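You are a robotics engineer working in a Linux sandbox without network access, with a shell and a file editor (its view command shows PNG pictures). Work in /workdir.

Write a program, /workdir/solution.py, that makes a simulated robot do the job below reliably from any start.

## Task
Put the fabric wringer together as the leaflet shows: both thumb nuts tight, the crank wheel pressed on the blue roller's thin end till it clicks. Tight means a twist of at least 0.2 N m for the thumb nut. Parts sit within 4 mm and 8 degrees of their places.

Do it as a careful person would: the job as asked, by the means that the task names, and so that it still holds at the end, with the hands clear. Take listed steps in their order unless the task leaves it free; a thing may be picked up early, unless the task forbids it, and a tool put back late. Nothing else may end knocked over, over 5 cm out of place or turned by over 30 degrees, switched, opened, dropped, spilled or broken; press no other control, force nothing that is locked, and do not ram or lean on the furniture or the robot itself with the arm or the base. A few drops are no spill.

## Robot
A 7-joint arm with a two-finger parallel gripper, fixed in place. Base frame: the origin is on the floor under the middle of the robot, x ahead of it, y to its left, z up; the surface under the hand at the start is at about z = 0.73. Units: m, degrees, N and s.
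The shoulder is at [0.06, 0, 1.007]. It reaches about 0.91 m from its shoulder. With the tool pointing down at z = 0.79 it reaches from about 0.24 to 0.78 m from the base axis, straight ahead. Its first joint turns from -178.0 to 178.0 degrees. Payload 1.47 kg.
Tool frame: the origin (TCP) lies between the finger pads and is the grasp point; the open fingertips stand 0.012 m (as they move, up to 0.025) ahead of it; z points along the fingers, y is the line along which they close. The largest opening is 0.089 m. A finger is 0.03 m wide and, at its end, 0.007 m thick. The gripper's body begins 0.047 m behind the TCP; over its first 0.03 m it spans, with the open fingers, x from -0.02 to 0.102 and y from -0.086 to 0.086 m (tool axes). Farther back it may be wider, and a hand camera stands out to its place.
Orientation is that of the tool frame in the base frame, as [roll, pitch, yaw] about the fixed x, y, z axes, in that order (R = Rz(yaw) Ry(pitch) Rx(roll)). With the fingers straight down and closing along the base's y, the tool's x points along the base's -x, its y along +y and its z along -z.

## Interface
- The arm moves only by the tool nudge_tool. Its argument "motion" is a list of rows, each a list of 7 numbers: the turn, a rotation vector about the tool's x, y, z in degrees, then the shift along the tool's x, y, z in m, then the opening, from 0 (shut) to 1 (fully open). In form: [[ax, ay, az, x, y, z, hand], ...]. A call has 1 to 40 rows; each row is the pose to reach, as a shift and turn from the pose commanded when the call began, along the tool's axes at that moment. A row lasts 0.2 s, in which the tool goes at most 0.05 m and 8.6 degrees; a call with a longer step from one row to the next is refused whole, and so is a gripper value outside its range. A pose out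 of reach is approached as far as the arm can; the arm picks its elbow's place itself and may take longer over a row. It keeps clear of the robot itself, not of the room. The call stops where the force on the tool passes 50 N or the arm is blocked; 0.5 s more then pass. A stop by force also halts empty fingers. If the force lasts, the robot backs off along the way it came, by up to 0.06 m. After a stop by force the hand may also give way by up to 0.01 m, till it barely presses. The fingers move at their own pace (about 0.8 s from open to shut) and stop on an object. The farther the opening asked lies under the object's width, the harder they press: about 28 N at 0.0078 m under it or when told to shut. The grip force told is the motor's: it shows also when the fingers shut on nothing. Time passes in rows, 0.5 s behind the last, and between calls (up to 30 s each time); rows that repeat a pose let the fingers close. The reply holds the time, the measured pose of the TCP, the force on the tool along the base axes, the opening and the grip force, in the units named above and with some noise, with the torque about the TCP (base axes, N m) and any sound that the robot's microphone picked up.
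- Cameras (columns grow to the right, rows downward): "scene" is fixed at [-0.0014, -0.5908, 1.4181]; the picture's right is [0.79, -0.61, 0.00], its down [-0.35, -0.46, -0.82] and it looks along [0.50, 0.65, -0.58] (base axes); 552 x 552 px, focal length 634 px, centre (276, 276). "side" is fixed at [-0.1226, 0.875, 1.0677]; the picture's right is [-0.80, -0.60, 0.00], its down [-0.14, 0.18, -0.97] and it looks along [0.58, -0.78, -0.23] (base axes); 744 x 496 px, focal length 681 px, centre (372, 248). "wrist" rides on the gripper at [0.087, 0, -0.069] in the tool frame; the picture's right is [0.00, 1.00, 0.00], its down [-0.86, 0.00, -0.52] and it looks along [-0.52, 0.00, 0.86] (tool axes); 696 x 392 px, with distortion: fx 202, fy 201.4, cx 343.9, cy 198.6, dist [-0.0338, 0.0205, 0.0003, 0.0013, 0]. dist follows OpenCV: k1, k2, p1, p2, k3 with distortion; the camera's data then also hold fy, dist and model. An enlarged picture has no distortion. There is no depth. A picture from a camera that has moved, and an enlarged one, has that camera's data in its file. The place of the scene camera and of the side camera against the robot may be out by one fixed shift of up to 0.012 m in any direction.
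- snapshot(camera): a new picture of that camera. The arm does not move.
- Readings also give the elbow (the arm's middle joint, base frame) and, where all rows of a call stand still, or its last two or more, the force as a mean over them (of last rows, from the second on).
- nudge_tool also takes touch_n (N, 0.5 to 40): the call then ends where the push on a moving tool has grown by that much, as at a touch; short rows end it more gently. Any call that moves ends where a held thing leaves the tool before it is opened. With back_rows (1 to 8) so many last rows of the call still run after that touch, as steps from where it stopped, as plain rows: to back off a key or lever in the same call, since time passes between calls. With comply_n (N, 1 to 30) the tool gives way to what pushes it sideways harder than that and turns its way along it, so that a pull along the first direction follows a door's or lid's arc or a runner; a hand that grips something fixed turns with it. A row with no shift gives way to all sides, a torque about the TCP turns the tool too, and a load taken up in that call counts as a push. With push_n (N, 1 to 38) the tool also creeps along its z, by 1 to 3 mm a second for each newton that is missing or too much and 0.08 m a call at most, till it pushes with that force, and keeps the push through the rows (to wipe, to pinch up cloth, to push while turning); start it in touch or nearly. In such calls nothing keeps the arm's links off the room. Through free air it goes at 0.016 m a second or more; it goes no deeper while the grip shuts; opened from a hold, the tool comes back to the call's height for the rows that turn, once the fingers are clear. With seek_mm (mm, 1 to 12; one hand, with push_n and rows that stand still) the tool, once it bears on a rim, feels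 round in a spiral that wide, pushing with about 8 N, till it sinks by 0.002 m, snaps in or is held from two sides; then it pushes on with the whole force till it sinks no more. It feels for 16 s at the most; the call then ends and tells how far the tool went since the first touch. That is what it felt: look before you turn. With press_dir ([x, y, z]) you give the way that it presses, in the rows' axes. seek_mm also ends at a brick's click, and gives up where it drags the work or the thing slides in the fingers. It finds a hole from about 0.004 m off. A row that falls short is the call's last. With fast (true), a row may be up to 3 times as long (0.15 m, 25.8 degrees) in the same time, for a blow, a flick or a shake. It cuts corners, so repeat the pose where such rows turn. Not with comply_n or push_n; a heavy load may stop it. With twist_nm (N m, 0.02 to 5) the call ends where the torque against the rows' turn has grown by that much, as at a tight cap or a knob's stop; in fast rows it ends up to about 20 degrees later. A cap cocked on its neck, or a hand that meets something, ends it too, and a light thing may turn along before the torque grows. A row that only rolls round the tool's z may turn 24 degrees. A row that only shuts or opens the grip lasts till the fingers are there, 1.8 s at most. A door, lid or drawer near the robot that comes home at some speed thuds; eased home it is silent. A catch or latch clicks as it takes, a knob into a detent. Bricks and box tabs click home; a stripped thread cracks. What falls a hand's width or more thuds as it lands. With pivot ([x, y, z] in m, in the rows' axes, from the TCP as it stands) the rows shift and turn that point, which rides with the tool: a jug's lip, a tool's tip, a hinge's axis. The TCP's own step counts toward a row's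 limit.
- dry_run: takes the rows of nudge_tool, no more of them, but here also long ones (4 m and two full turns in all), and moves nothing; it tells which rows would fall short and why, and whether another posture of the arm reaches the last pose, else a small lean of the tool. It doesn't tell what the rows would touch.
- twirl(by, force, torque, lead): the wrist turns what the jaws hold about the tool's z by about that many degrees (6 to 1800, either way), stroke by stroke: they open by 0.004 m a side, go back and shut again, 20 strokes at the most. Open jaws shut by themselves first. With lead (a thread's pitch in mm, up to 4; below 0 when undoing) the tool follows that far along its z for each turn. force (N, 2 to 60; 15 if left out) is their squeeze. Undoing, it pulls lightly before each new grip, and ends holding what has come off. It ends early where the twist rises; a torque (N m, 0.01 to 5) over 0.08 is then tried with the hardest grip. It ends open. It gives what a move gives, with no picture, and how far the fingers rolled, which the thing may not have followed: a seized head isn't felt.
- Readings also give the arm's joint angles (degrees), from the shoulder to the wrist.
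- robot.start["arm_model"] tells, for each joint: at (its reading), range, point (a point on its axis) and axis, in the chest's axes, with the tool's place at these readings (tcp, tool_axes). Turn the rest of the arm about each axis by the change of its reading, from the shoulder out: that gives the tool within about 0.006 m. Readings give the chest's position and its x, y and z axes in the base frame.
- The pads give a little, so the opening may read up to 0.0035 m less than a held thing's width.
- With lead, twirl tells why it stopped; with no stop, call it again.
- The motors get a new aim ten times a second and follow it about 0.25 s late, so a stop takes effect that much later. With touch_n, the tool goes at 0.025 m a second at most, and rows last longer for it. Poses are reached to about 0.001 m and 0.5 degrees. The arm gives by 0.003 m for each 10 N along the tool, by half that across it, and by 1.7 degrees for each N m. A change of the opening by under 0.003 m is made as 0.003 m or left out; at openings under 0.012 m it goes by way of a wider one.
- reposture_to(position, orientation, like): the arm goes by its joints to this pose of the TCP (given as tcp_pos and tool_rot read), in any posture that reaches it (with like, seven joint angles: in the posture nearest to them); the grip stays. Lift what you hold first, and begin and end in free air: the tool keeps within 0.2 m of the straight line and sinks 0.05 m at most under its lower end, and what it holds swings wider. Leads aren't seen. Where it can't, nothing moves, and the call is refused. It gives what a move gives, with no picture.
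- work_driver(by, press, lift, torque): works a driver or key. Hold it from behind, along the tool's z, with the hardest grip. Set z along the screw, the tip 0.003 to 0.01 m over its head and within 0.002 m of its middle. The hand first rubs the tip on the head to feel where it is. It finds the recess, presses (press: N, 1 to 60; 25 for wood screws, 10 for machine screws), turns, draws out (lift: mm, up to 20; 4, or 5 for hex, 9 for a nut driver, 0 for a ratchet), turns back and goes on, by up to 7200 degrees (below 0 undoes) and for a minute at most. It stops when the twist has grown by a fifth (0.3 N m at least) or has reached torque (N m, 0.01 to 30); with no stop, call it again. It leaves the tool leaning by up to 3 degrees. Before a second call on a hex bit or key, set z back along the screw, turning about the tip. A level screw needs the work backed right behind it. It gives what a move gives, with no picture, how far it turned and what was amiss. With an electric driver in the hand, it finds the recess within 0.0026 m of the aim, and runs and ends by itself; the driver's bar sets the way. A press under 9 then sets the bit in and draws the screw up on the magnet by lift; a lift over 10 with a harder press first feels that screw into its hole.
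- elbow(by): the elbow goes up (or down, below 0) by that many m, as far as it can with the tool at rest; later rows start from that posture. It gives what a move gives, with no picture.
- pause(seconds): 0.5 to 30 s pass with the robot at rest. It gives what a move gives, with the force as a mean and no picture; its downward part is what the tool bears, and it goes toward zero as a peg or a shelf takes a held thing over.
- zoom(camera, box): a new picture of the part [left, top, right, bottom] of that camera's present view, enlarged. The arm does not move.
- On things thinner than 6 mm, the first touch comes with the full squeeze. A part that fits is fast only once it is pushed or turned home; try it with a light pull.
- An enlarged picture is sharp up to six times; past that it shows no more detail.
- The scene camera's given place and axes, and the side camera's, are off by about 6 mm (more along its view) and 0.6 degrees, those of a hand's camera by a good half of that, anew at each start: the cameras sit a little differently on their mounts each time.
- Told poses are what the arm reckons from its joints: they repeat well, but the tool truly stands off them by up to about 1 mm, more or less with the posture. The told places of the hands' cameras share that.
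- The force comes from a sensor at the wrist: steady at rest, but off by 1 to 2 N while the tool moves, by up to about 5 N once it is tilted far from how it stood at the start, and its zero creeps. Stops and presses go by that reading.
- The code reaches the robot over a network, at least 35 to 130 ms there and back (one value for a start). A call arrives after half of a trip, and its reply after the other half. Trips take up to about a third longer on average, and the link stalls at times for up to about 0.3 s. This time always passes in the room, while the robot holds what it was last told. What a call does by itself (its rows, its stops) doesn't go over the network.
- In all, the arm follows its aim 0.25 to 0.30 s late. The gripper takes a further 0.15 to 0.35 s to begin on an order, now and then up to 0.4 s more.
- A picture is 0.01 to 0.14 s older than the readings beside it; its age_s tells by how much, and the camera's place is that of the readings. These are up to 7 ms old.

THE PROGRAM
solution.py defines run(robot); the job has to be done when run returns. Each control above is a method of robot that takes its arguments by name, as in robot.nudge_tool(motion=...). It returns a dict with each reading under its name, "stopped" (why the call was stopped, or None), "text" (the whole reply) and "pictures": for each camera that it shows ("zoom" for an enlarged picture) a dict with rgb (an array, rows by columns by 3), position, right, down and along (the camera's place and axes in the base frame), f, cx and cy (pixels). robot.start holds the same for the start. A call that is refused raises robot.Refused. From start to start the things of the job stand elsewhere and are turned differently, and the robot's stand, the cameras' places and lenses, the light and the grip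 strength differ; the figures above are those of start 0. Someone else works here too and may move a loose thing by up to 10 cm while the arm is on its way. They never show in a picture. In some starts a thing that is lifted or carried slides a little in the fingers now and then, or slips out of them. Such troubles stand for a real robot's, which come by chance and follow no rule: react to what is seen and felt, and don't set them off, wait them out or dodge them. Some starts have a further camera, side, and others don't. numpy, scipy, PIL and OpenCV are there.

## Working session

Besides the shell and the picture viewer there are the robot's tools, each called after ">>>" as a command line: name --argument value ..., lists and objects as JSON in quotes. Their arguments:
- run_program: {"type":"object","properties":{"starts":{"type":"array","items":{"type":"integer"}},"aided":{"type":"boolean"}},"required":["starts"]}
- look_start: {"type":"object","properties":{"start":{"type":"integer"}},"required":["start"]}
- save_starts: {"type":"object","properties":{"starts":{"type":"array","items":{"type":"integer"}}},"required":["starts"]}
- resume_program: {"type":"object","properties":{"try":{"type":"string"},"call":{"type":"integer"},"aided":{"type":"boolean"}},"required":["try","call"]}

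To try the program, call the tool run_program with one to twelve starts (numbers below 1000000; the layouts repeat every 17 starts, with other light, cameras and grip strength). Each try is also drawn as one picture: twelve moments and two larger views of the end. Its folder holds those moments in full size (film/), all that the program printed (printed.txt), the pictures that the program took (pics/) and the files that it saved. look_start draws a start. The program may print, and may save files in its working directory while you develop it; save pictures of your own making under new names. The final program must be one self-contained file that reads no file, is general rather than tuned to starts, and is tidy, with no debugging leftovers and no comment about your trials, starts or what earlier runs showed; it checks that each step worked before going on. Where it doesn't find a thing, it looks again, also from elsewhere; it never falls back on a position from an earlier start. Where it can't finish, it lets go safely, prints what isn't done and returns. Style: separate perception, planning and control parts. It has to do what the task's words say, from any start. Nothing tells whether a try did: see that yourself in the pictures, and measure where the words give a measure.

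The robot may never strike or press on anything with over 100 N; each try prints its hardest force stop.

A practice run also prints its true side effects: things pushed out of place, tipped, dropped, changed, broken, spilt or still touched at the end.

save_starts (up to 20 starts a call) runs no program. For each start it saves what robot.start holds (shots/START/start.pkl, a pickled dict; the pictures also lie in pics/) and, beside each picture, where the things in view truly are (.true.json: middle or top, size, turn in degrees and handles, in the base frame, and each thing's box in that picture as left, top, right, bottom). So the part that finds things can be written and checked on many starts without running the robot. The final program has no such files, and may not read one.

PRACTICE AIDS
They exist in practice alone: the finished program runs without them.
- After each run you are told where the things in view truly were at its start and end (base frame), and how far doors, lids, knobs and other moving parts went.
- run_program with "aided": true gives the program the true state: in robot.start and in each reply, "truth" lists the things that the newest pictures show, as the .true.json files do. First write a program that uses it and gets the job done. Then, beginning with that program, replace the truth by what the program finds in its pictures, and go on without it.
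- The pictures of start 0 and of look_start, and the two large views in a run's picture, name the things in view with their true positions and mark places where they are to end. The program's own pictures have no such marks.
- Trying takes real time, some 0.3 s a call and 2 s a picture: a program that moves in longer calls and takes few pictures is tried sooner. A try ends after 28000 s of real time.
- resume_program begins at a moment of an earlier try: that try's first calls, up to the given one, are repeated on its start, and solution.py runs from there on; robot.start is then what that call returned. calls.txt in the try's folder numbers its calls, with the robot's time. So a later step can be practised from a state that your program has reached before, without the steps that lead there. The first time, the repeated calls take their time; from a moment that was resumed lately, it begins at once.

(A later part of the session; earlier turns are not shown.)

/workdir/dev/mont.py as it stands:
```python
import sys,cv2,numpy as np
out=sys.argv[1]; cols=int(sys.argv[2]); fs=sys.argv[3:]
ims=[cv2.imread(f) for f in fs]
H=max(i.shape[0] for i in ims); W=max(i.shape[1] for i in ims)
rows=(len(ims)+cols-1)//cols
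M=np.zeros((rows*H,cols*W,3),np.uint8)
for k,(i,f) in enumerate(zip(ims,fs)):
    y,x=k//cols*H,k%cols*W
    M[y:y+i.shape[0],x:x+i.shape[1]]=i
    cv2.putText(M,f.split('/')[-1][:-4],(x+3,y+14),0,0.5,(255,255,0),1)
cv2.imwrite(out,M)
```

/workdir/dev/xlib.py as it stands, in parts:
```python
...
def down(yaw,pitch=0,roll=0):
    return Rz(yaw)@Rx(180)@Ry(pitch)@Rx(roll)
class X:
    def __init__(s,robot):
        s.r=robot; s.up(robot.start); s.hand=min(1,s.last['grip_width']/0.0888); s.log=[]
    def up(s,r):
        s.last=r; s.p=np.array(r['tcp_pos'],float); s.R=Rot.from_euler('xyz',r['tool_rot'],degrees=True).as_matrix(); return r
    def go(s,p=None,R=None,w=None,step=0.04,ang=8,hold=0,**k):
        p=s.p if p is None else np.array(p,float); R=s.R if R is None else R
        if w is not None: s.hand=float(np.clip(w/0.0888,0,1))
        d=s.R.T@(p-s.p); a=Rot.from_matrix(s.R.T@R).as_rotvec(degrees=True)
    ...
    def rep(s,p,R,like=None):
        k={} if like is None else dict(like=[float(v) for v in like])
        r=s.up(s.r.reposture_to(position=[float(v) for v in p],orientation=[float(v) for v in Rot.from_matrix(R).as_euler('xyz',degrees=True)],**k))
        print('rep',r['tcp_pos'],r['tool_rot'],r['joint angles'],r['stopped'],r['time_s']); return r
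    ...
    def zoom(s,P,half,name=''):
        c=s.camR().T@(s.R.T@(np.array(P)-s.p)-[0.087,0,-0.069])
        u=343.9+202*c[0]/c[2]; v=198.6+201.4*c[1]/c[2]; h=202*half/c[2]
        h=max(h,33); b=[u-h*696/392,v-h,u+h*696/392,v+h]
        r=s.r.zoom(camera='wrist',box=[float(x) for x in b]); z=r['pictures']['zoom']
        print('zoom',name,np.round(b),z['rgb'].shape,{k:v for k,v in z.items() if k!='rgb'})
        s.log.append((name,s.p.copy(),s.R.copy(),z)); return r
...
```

View /workdir/dev/m.png

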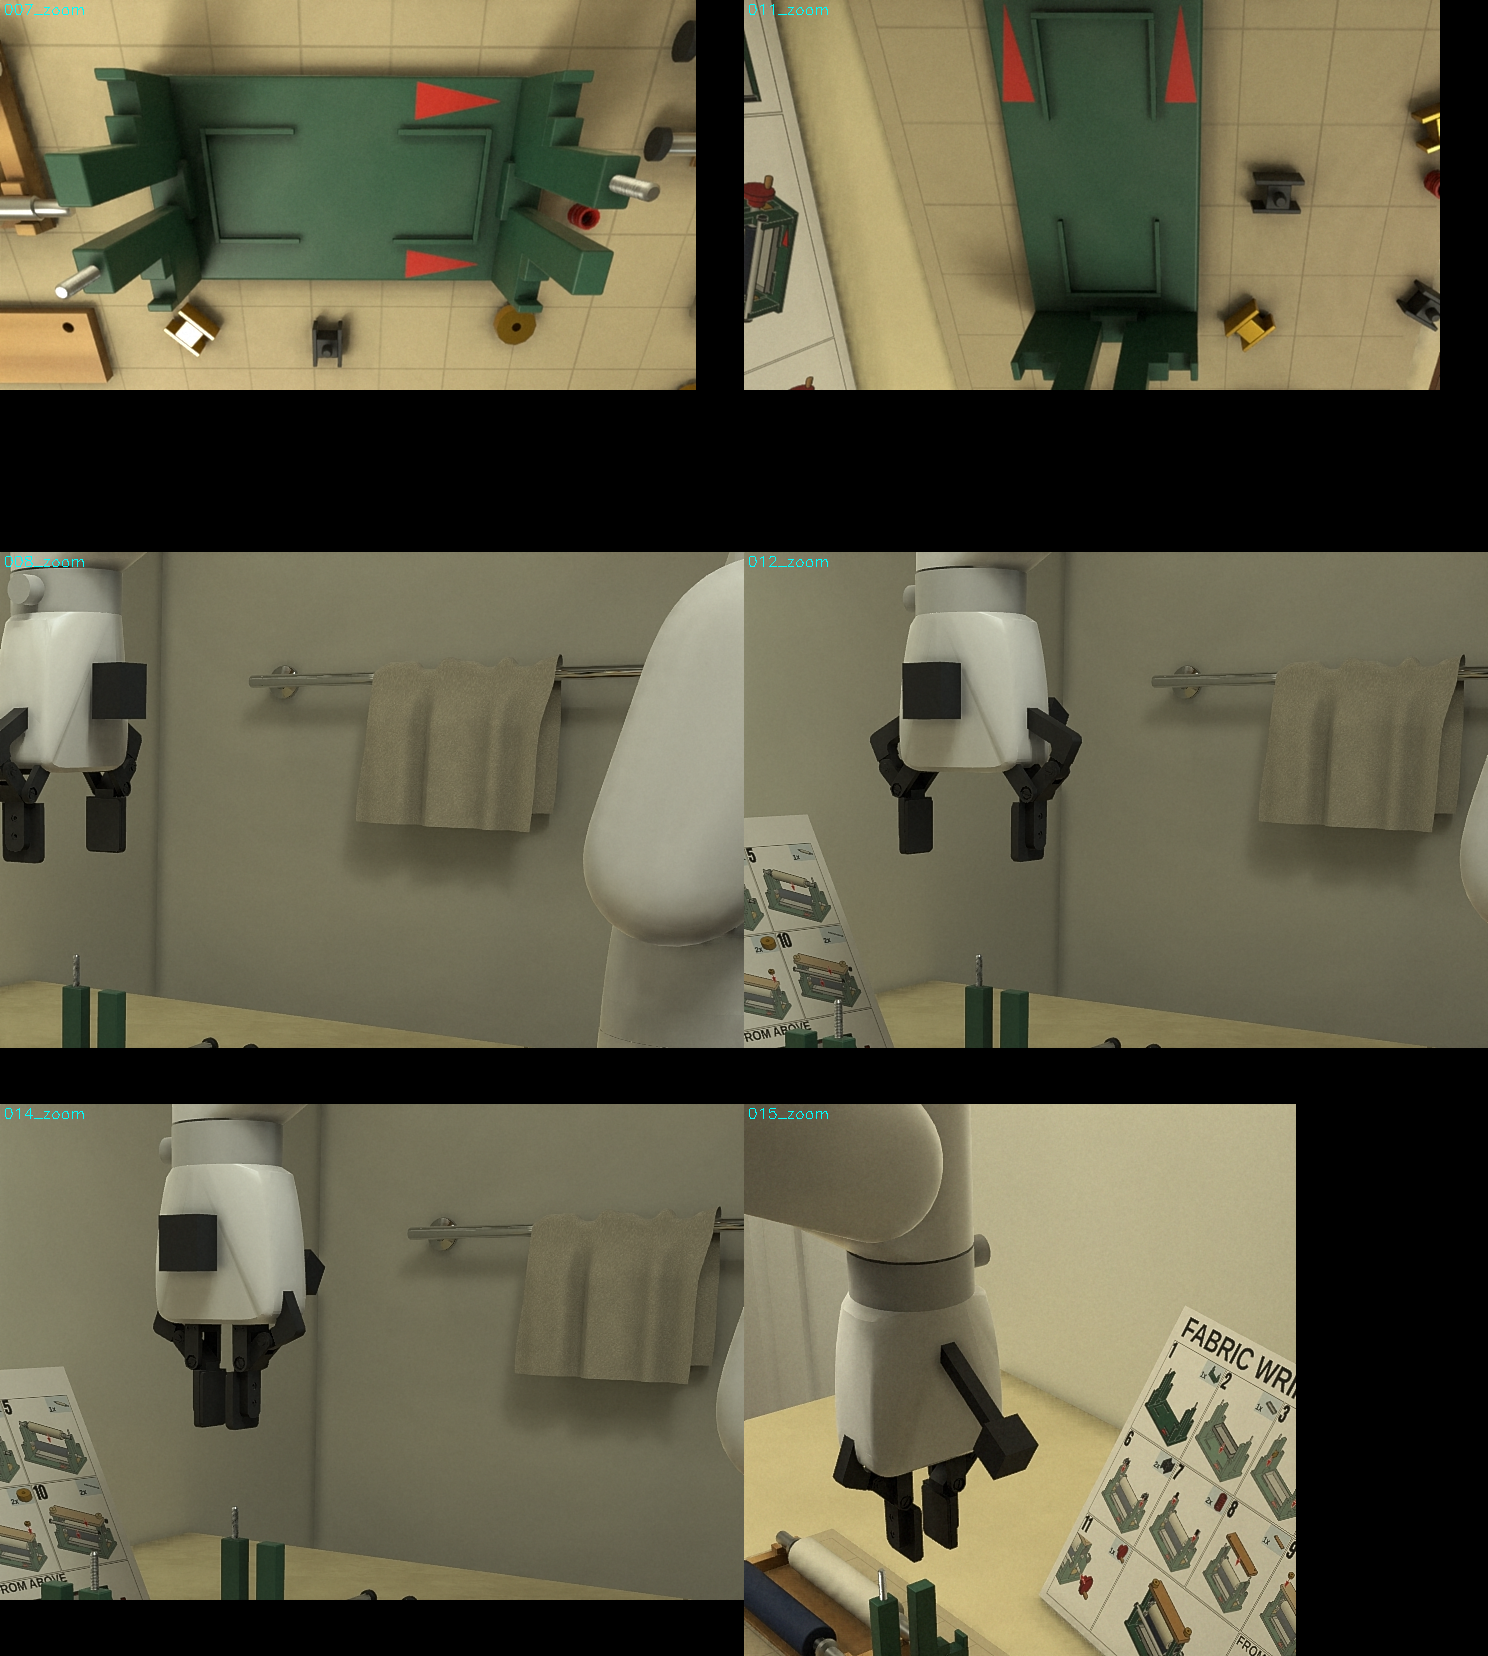

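```bash
cd /workdir; cat > dev/e2.py <<'E'
def run(robot):
    x=X(robot)
    x.go([0.40,0.0,1.05])
    x.rep([0.40,0.0,1.05],down(90),like=[0,-10,0,110,0,80,-90])
    x.rep([0.45,0.1,1.05],down(0),like=[0,-10,0,110,0,80,0])
    # gripper seen by the side camera
    for yaw in (-143+180,-53):
        x.go([0.3,0.3,1.0],down(yaw))
        for w in (0.0888,0.021):
            x.go(w=w,hold=1)
            c=robot.start['pictures']['side']; d=x.p+[0,0,0.08]-c['position']; u=c['cx']+c['f']*(d@c['right'])/(d@c['along']); v=c['cy']+c['f']*(d@c['down'])/(d@c['along'])
            r=robot.zoom(camera='side',box=[u-180,v-120,u+180,v+120]); x.log.append((f'grip{yaw}_{w}',x.p.copy(),x.R.copy(),r['pictures']['zoom']))
    x.go([0.35,0.1,1.0],down(0))
    for w in (0.0888,0.06,0.04,0.021,0.0):
        x.go(w=w,hold=1); x.zoom(x.p+[0,0,-0.005],0.04,f'fing{x.last["grip_width"]}')
    x.go(w=0.0888)
    F=np.array([0.499,0.102,0.739])
    def view(P,yaw,h,back,half,name,side=0):
        R=down(yaw); cam=np.array(P)+R@[back,side,-h]; p=cam-R@[0.087,0,-0.069]
        x.go([*x.p[:2],max(p[2],0.96)]); x.go([*p[:2],max(p[2],0.96)],R); x.go(p,R); x.zoom(P,half,name)
    view(F+[0,0,0.06],0,0.27,0.03,0.10,'frame0')
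    x.zoom(F+[0,0.1,0.08],0.06,'frame0L'); x.zoom(F+[0,-0.1,0.08],0.06,'frame0R')
    for yaw in (90,-90):
        view(F+[0,0,0.06],yaw,0.27,0.0,0.14,f'frame{yaw}')
        x.zoom(F+[0,0.1,0.08],0.07,'frameL'); x.zoom(F+[0,-0.1,0.08],0.07,'frameR')
    for name,P in (('bearing',[0.298,0.074,0.748]),('block',[0.28,0.197,0.752]),('spring',[0.292,0.11,0.749]),('nut',[0.343,-0.172,0.746]),('wheel',[0.295,-0.039,0.767])):
        view(P,-90,0.17,0.03,0.04 if name=='wheel' else 0.025,name)
        view(P,0,0.15,0.12,0.04 if name=='wheel' else 0.025,name)
    view([0.438,-0.228,0.747],0,0.2,0.05,0.055,'pan')
    view([0.547,-0.198,0.757],0,0.22,0.03,0.08,'rods')
    x.zoom([0.547,-0.1,0.757],0.04,'rodsL')
    view([0.389,0.407,0.745],0,0.22,0.03,0.08,'bar')
    x.zoom([0.389,0.31,0.745],0.04,'barR')
    view([0.52,0.40,0.764],30,0.24,0.03,0.11,'rollers')
    view([0.489,0.30,0.764],60,0.24,0.03,0.04,'blueR')
    x.zoom([0.561,0.31,0.764],0.04,'whiteR'); x.zoom([0.489,0.50,0.764],0.04,'blueL')
    x.go([0.35,0.1,1.1],down(0))
    for cam,P,h in (('side',[0.489,0.28,0.764],45),('scene',[0.489,0.28,0.764],46),('side',[0.295,-0.039,0.767],42),('side',[0.408,-0.019,0.746],42),('side',[0.499,0.205,0.86],45),('side',[0.499,0.205,0.78],45),('side',[0.29,0.15,0.75],42)):
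        c=robot.start['pictures'][cam]; d=np.array(P)-c['position']; u=c['cx']+c['f']*(d@c['right'])/(d@c['along']); v=c['cy']+c['f']*(d@c['down'])/(d@c['along'])
        r=robot.zoom(camera=cam,box=[u-h,v-h,u+h,v+h]); x.log.append((cam,x.p.copy(),x.R.copy(),r['pictures']['zoom']))
    pickle.dump(x.log,open('log.pkl','wb'))
    print('.'*3000)
E
cat dev/xlib.py dev/e2.py > solution.py
```

```text
(no output)
```

>>> run_program --starts '[0]'

```text
start 0: the program crashed; ended at 13 s after 6 calls; force stops 0; side effects: none; picture: runs/004_start0/film.png
truly, at the start (base frame, m): wringer frame middle [0.499, 0.102, 0.819], turned -90.0 degrees; drip pan middle [0.438, -0.228, 0.747], turned -90.0 degrees; blue drive roller middle [0.489, 0.397, 0.764], turned 180.0 degrees; white roller middle [0.561, 0.407, 0.764], turned 180.0 degrees; top bar middle [0.389, 0.407, 0.745], turned -90.0 degrees; brass bearing middle [0.404, 0.214, 0.748], turned -45.0 degrees; pressure block middle [0.28, 0.197, 0.752], turned 60.0 degrees; red spring middle [0.292, 0.11, 0.749], turned -168.0 degrees; guide rod middle [0.523, -0.198, 0.757], turned 0.0 degrees; brass bearing middle [0.298, 0.074, 0.748], turned -68.0 degrees; pressure block middle [0.393, 0.116, 0.752], turned -91.0 degrees; red spring middle [0.482, -0.05, 0.749], turned -165.0 degrees; guide rod middle [0.571, -0.198, 0.757], turned 0.0 degrees; thumb nut middle [0.408, -0.019, 0.746], turned -84.0 degrees; thumb nut middle [0.343, -0.172, 0.746], turned -90.0 degrees; crank wheel middle [0.295, -0.039, 0.767], turned -177.0 degrees
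truly, at the end (base frame, m): wringer frame middle [0.499, 0.102, 0.819], turned -90.0 degrees; drip pan middle [0.438, -0.228, 0.747], turned -90.0 degrees; blue drive roller middle [0.489, 0.397, 0.764], turned 180.0 degrees; white roller middle [0.561, 0.407, 0.764], turned 180.0 degrees; top bar middle [0.389, 0.407, 0.745], turned -90.0 degrees; brass bearing middle [0.404, 0.214, 0.748], turned -45.0 degrees; pressure block middle [0.28, 0.197, 0.752], turned 60.0 degrees; red spring middle [0.292, 0.11, 0.749], turned -168.0 degrees; guide rod middle [0.523, -0.198, 0.757], turned 0.0 degrees; brass bearing middle [0.298, 0.074, 0.748], turned -68.0 degrees; pressure block middle [0.393, 0.116, 0.752], turned -91.0 degrees; red spring middle [0.482, -0.05, 0.749], turned -165.0 degrees; guide rod middle [0.571, -0.198, 0.757], turned 0.0 degrees; thumb nut middle [0.408, -0.019, 0.746], turned -84.0 degrees; thumb nut middle [0.343, -0.172, 0.746], turned -90.0 degrees; crank wheel middle [0.295, -0.039, 0.767], turned -177.0 degrees
go [0.4  0.   1.05] -> [0.3998, 0.0, 1.0494] [-179.9, -0.1, -180.0] F [0.3, -0.1, 0.1] T [0.02, 0.03, 0.0] w 0.0888 0.0 q [-76.9, -54.4, 49.3, 125.9, 38.1, 95.0, 141.2] stop None t 1.4 [] 
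rep [0.3994, 0.0001, 1.0493] [179.9, 0.1, 89.9] [14.6, -28.0, -11.4, 129.3, -5.6, 78.2, -84.3] None 6.6
rep [0.4499, 0.1, 1.0496] [179.9, 0.1, 0.1] [4.6, -15.0, 8.6, 118.7, 2.2, 76.2, 12.3] None 9.3
go [0.3 0.3 1. ] -> [0.3001, 0.3003, 1.0005] [179.9, -0.3, 36.9] F [-0.2, 0.2, 0.0] T [-0.03, -0.02, 0.01] w 0.0888 0.1 q [20.7, -20.1, 27.1, 129.3, 9.6, 68.8, 6.1] stop None t 11.4 [] 
go [0.3001 0.3003 1.0005] -> [0.3001, 0.3003, 1.0005] [-179.8, -0.2, 36.8] F [0.2, 0.1, 0.0] T [-0.02, 0.02, 0.0] w 0.0888 0.1 q [20.8, -20.1, 27.0, 129.3, 9.8, 68.8, 6.0] stop None t 12.4 [] 
Traceback (most recent call last):
  File "solution.py", line 53, in run
    r=robot.zoom(camera='side',box=[u-180,v-120,u+180,v+120]); x.log.append((f'grip{yaw}_{w}',x.p.copy(),x.R.copy(),r['pictures']['zoom']))
Refused: -42.34018549834843 is not a number from 0 to 496
```

```bash
cd /workdir; d=$(ls -d runs/* | tail -1); cat > dev/dump.py <<'E'
import sys,pickle,cv2,os
L=pickle.load(open(sys.argv[1]+'/log.pkl','rb')); o=sys.argv[2]; os.makedirs(o,exist_ok=True)
for i,(n,p,R,z) in enumerate(L):
    cv2.imwrite(f'{o}/{i:02d}_{n}.png',z['rgb'][:,:,::-1]); print(i,n,z['f'],z['rgb'].shape,end='; ')
E
python3 dev/dump.py $d dev/d2; python3 dev/mont.py dev/m.png 2 dev/d2/0[0-3]*; python3 dev/mont.py dev/m2.png 2 dev/d2/0[4-8]*; grep -c . $d/printed.txt; grep -v "stop None" $d/printed.txt | grep ^go
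```

```text
18Traceback (most recent call last):
  File "/workdir/dev/dump.py", line 2, in <module>
    L=pickle.load(open(sys.argv[1]+'/log.pkl','rb')); o=sys.argv[2]; os.makedirs(o,exist_ok=True)
                  ~~~~^^^^^^^^^^^^^^^^^^^^^^^^^^^^^
FileNotFoundError: [Errno 2] No such file or directory: 'runs/004_start0/log.pkl'
[ WARN:0@0.008] global loadsave.cpp:275 findDecoder imread_('dev/d2/0[0-3]*'): can't open/read file: check file path/integrity
Traceback (most recent call last):
  File "/workdir/dev/mont.py", line 4, in <module>
    H=max(i.shape[0] for i in ims); W=max(i.shape[1] for i in ims)
  File "/workdir/dev/mont.py", line 4, in <genexpr>
    H=max(i.shape[0] for i in ims); W=max(i.shape[1] for i in ims)
          ^^^^^^^
AttributeError: 'NoneType' object has no attribute 'shape'
[ WARN:0@0.011] global loadsave.cpp:275 findDecoder imread_('dev/d2/0[4-8]*'): can't open/read file: check file path/integrity
Traceback (most recent call last):
  File "/workdir/dev/mont.py", line 4, in <module>
    H=max(i.shape[0] for i in ims); W=max(i.shape[1] for i in ims)
  File "/workdir/dev/mont.py", line 4, in <genexpr>
    H=max(i.shape[0] for i in ims); W=max(i.shape[1] for i in ims)
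          ^^^^^^^
AttributeError: 'NoneType' object has no attribute 'shape'
```

View /workdir/dev/m.png

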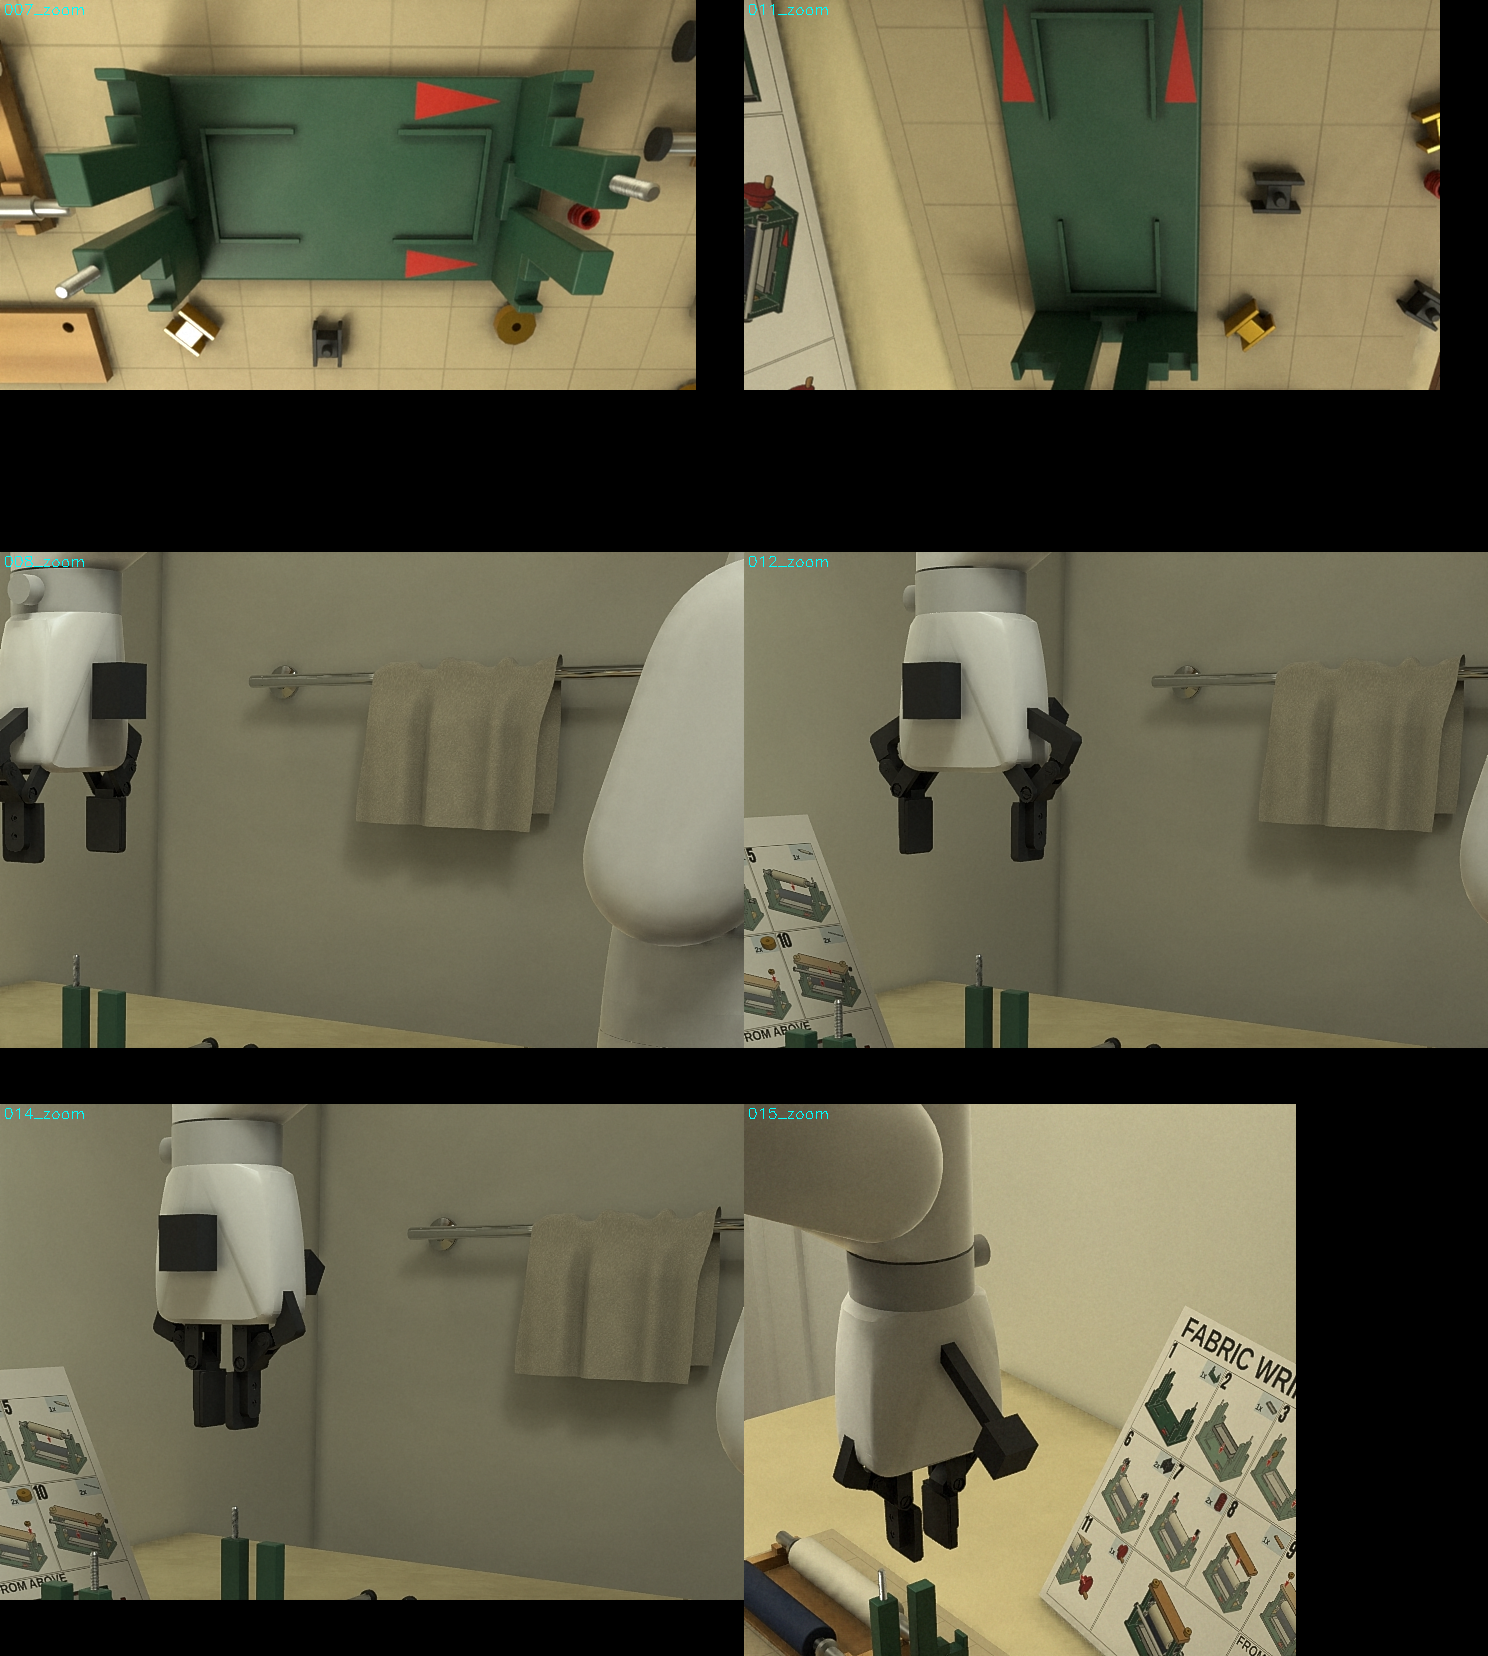

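View /workdir/dev/m2.png

```text
The path /workdir/dev/m2.png does not exist. Please provide a valid path.
```

```bash
cd /workdir; python3 - <<'E'
s=open('dev/xlib.py').read()
s=s.replace("class X:","""def clampbox(b,W,H):
    b=list(b); w=min(b[2]-b[0],W); h=min(b[3]-b[1],H)
    l=min(max(b[0],0),W-w); t=min(max(b[1],0),H-h)
    return [float(l),float(t),float(l+w),float(t+h)]
class X:""")
s=s.replace("box=[float(x) for x in b]","box=clampbox(b,696,392)")
open('dev/xlib.py','w').write(s)
s=open('dev/e2.py').read()
s=s.replace("box=[u-180,v-120,u+180,v+120]","box=clampbox([u-165,v-110,u+165,v+110],744,496)").replace("box=[u-h,v-h,u+h,v+h]","box=clampbox([u-h,v-h,u+h,v+h],*c['rgb'].shape[1::-1])").replace("[0.3,0.3,1.0]","[0.3,0.3,0.92]").replace("x.go([0.35,0.1,1.0],down(0))","x.go([0.3,0.3,1.0]); x.go([0.35,0.1,1.0],down(0))").replace("x.go([0.3,0.3,0.92],down(yaw))","x.go([0.3,0.3,1.0],down(yaw)); x.go([0.3,0.3,0.92])")
open('dev/e2.py','w').write(s)
E
cat dev/xlib.py dev/e2.py > solution.py; rm dev/m.png
```

```text
(no output)
```

>>> run_program --starts '[0]' --aided true

```text
start 0: the program ran to its end; ended at 99 s after 118 calls; force stops 0; side effects: none; picture: runs/005_start0/film.png
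truly, at the start (base frame, m): wringer frame middle [0.499, 0.102, 0.819], turned -90.0 degrees; drip pan middle [0.438, -0.228, 0.747], turned -90.0 degrees; blue drive roller middle [0.489, 0.397, 0.764], turned 180.0 degrees; white roller middle [0.561, 0.407, 0.764], turned 180.0 degrees; top bar middle [0.389, 0.407, 0.745], turned -90.0 degrees; brass bearing middle [0.404, 0.214, 0.748], turned -45.0 degrees; pressure block middle [0.28, 0.197, 0.752], turned 60.0 degrees; red spring middle [0.292, 0.11, 0.749], turned -168.0 degrees; guide rod middle [0.523, -0.198, 0.757], turned 0.0 degrees; brass bearing middle [0.298, 0.074, 0.748], turned -68.0 degrees; pressure block middle [0.393, 0.116, 0.752], turned -91.0 degrees; red spring middle [0.482, -0.05, 0.749], turned -165.0 degrees; guide rod middle [0.571, -0.198, 0.757], turned 0.0 degrees; thumb nut middle [0.408, -0.019, 0.746], turned -84.0 degrees; thumb nut middle [0.343, -0.172, 0.746], turned -90.0 degrees; crank wheel middle [0.295, -0.039, 0.767], turned -177.0 degrees
truly, at the end (base frame, m): wringer frame middle [0.499, 0.102, 0.819], turned -90.0 degrees; drip pan middle [0.438, -0.228, 0.747], turned -90.0 degrees; blue drive roller middle [0.489, 0.397, 0.764], turned 180.0 degrees; white roller middle [0.561, 0.407, 0.764], turned 180.0 degrees; top bar middle [0.389, 0.407, 0.745], turned -90.0 degrees; brass bearing middle [0.404, 0.214, 0.748], turned -45.0 degrees; pressure block middle [0.28, 0.197, 0.752], turned 60.0 degrees; red spring middle [0.292, 0.11, 0.749], turned -168.0 degrees; guide rod middle [0.523, -0.198, 0.757], turned 0.0 degrees; brass bearing middle [0.298, 0.074, 0.748], turned -68.0 degrees; pressure block middle [0.393, 0.116, 0.752], turned -91.0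 degrees; red spring middle [0.482, -0.05, 0.749], turned -165.0 degrees; guide rod middle [0.571, -0.198, 0.757], turned 0.0 degrees; thumb nut middle [0.408, -0.019, 0.746], turned -84.0 degrees; thumb nut middle [0.343, -0.172, 0.746], turned -90.0 degrees; crank wheel middle [0.295, -0.039, 0.767], turned -177.0 degrees
..........................................................................................................................................................................................................................................................................................................................................................................................................................................................................................................................................................................................................................................................................................................................................................................................................................................................................................................................................................................................................................................................................................................................................................................................................................................................................................................................................................................................................................................................................................................................................................................................................................................................................................................................................................................................................................................................................................................................................................................................................................................................................................................................................................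.........................................................................................................................................................................................................................................................................................................................................................................................................................................
```

```bash
cd /workdir; d=$(ls -d runs/* | tail -1); python3 dev/dump.py $d dev/d2; python3 dev/mont.py dev/m.png 2 dev/d2/0[0-3]*; python3 dev/mont.py dev/m2.png 2 dev/d2/0[4-8]*; grep -c . $d/printed.txt; grep -v "stop None" $d/printed.txt | grep ^go
```

```text
0 grip37_0.0888 1536.2 (496, 744, 3); 1 grip37_0.021 1536.2 (496, 744, 3); 2 grip-53_0.0888 1536.2 (496, 744, 3); 3 grip-53_0.021 1536.2 (496, 744, 3); 4 fing0.0888 517.9 (390, 696, 3); 5 fing0.0596 517.9 (390, 696, 3); 6 fing0.0396 517.9 (390, 696, 3); 7 fing0.0209 517.9 (390, 696, 3); 8 fing0.0 517.9 (390, 696, 3); 9 frame0 470.8 (390, 696, 3); 10 frame0L 723.8 (390, 696, 3); 11 frame0R 730.9 (390, 696, 3); 12 frame90 316.6 (390, 696, 3); 13 frameL 443.9 (390, 696, 3); 14 frameR 730.9 (390, 696, 3); 15 frame-90 333.2 (390, 696, 3); 16 frameL 755.3 (390, 696, 3); 17 frameR 486.4 (390, 696, 3); 18 bearing 1165.5 (390, 696, 3); 19 bearing 1165.5 (390, 696, 3); 20 block 1167.3 (390, 696, 3); 21 block 1169.2 (390, 696, 3); 22 spring 1167.3 (390, 696, 3); 23 spring 1167.3 (390, 696, 3); 24 nut 964.7 (390, 696, 3); 25 nut 973.5 (390, 696, 3); 26 wheel 960.9 (390, 696, 3); 27 wheel 974.8 (390, 696, 3); 28 pan 417.9 (390, 696, 3); 29 rods 274.9 (390, 696, 3); 30 rodsL 740.3 (390, 696, 3); 31 bar 995.6 (390, 696, 3); 32 barR 1169.2 (390, 696, 3); 33 rollers 662.0 (390, 696, 3); 34 blueR 1170.4 (390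, 696, 3); 35 whiteR 1171.0 (390, 696, 3); 36 blueL 1163.6 (390, 696, 3); 37 side 3755.1 (496, 744, 3); 38 scene 3806.4 (552, 552, 3); 39 side 4023.4 (496, 744, 3); 40 side 4023.4 (496, 744, 3); 41 side 3755.1 (496, 744, 3); 42 side 3755.1 (496, 744, 3); 43 side 4023.4 (496, 744, 3); 108
```

View /workdir/dev/m.png

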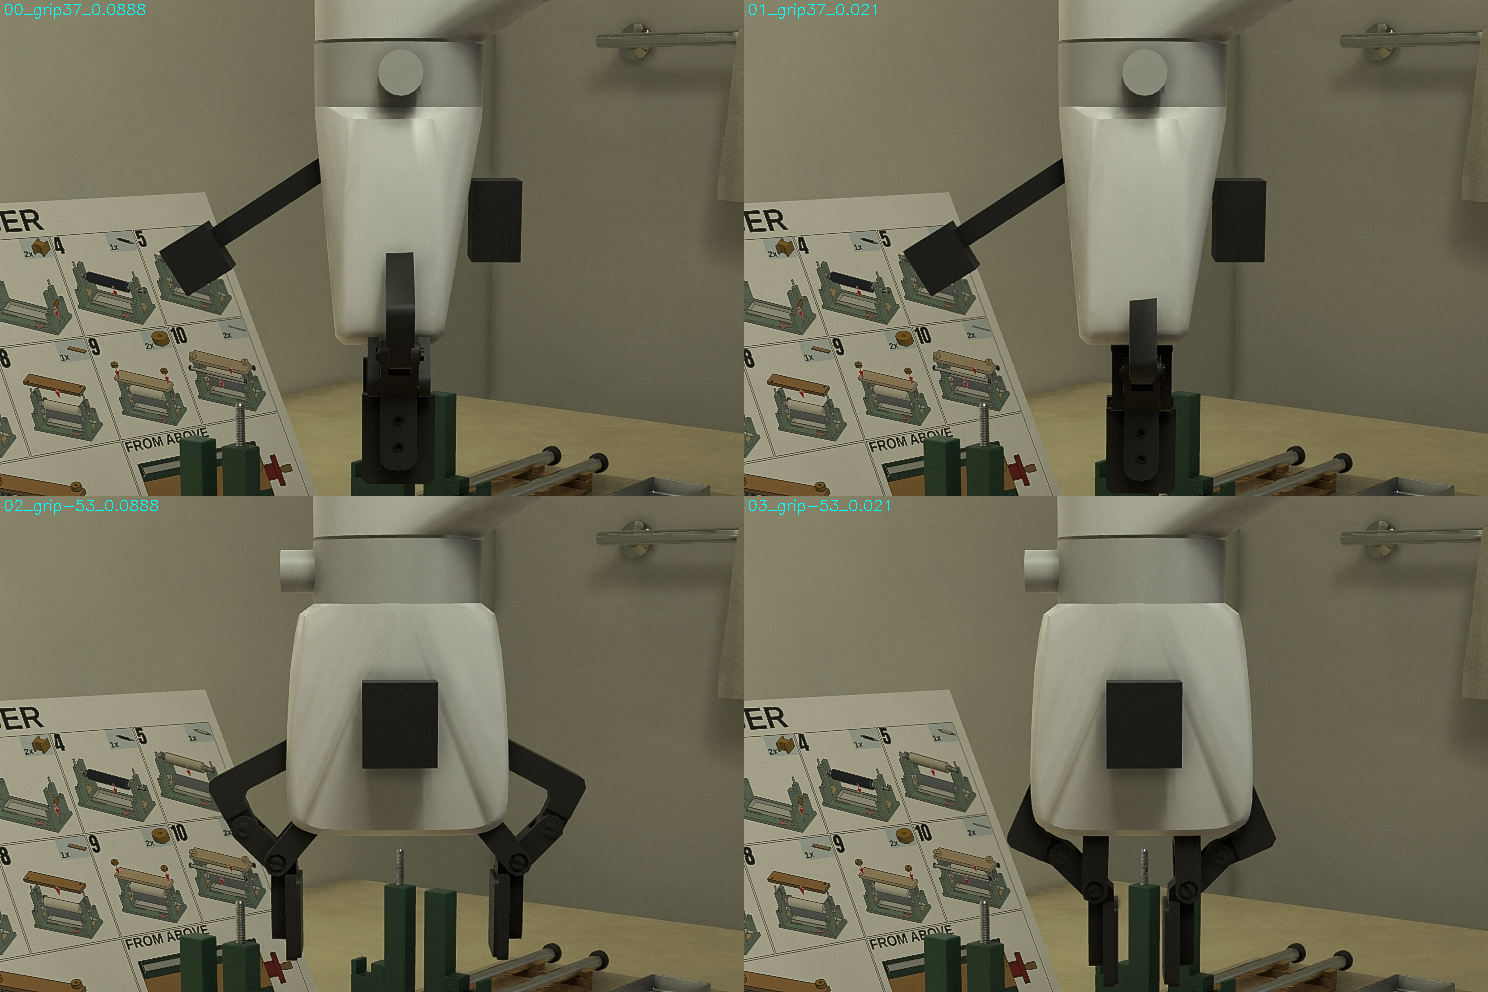

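View /workdir/dev/m2.png

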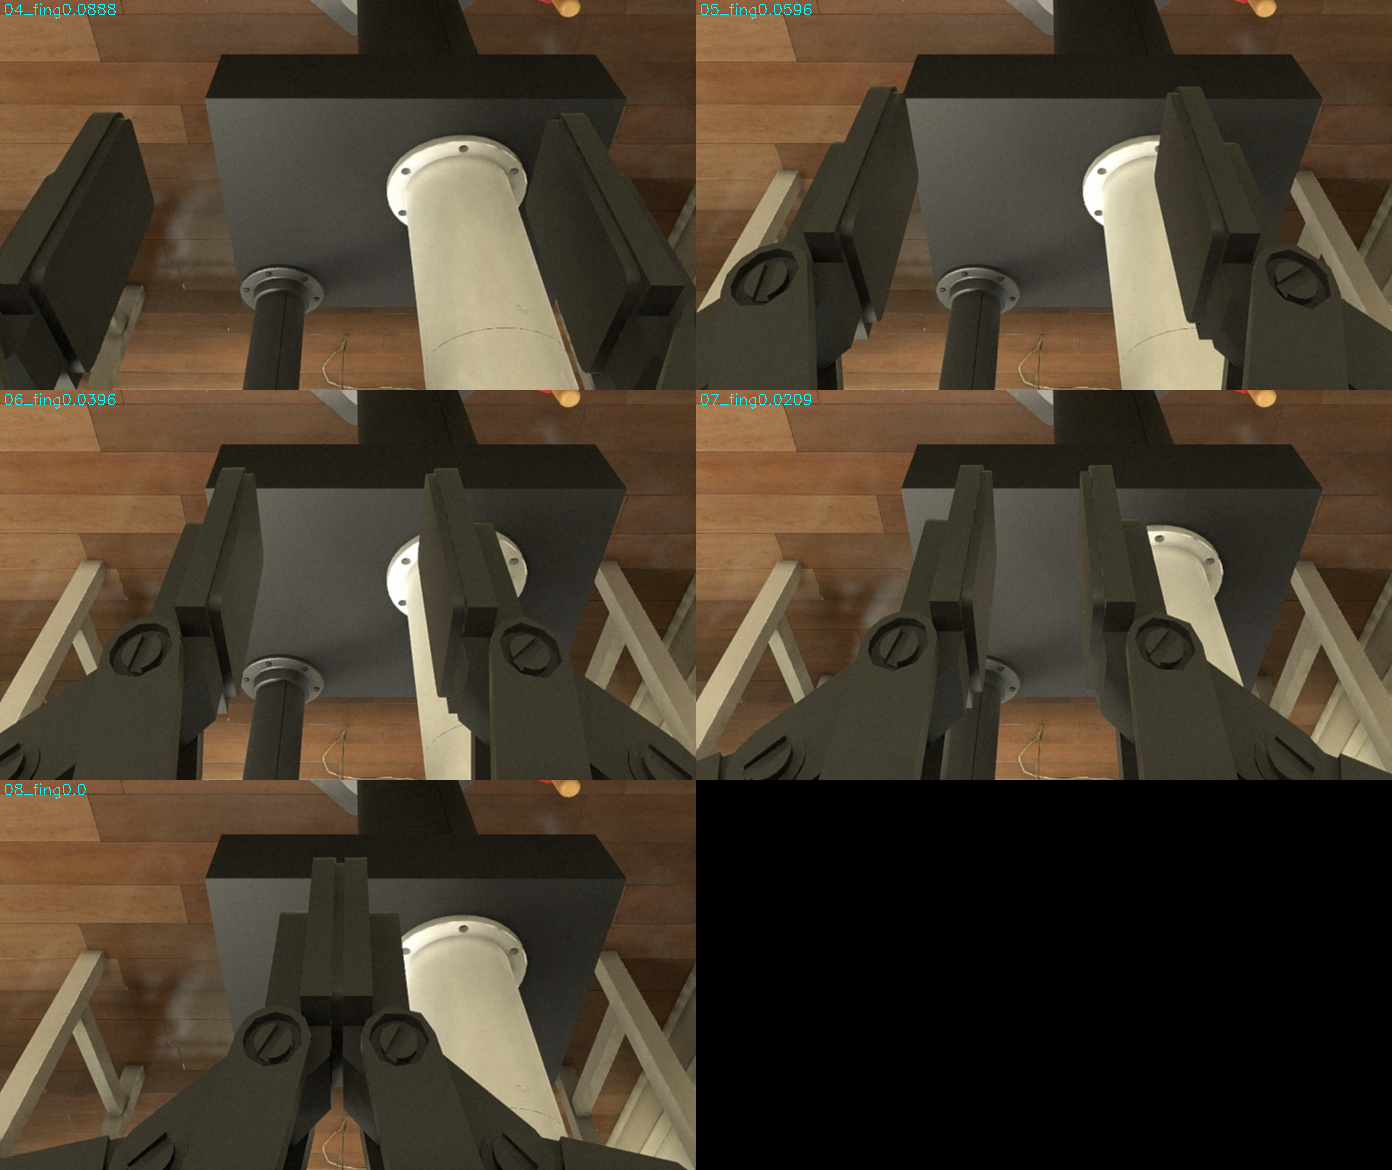

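```bash
cd /workdir; python3 dev/mont.py dev/m.png 3 dev/d2/09* dev/d2/1[0-7]*; python3 dev/mont.py dev/m2.png 3 dev/d2/1[89]* dev/d2/2[0-7]*;  python3 dev/mont.py dev/m3.png 3 dev/d2/2[89]* dev/d2/3[0-6]*; python3 dev/mont.py dev/m4.png 3 dev/d2/3[7-9]* dev/d2/4*
```

```text
(no output)
```

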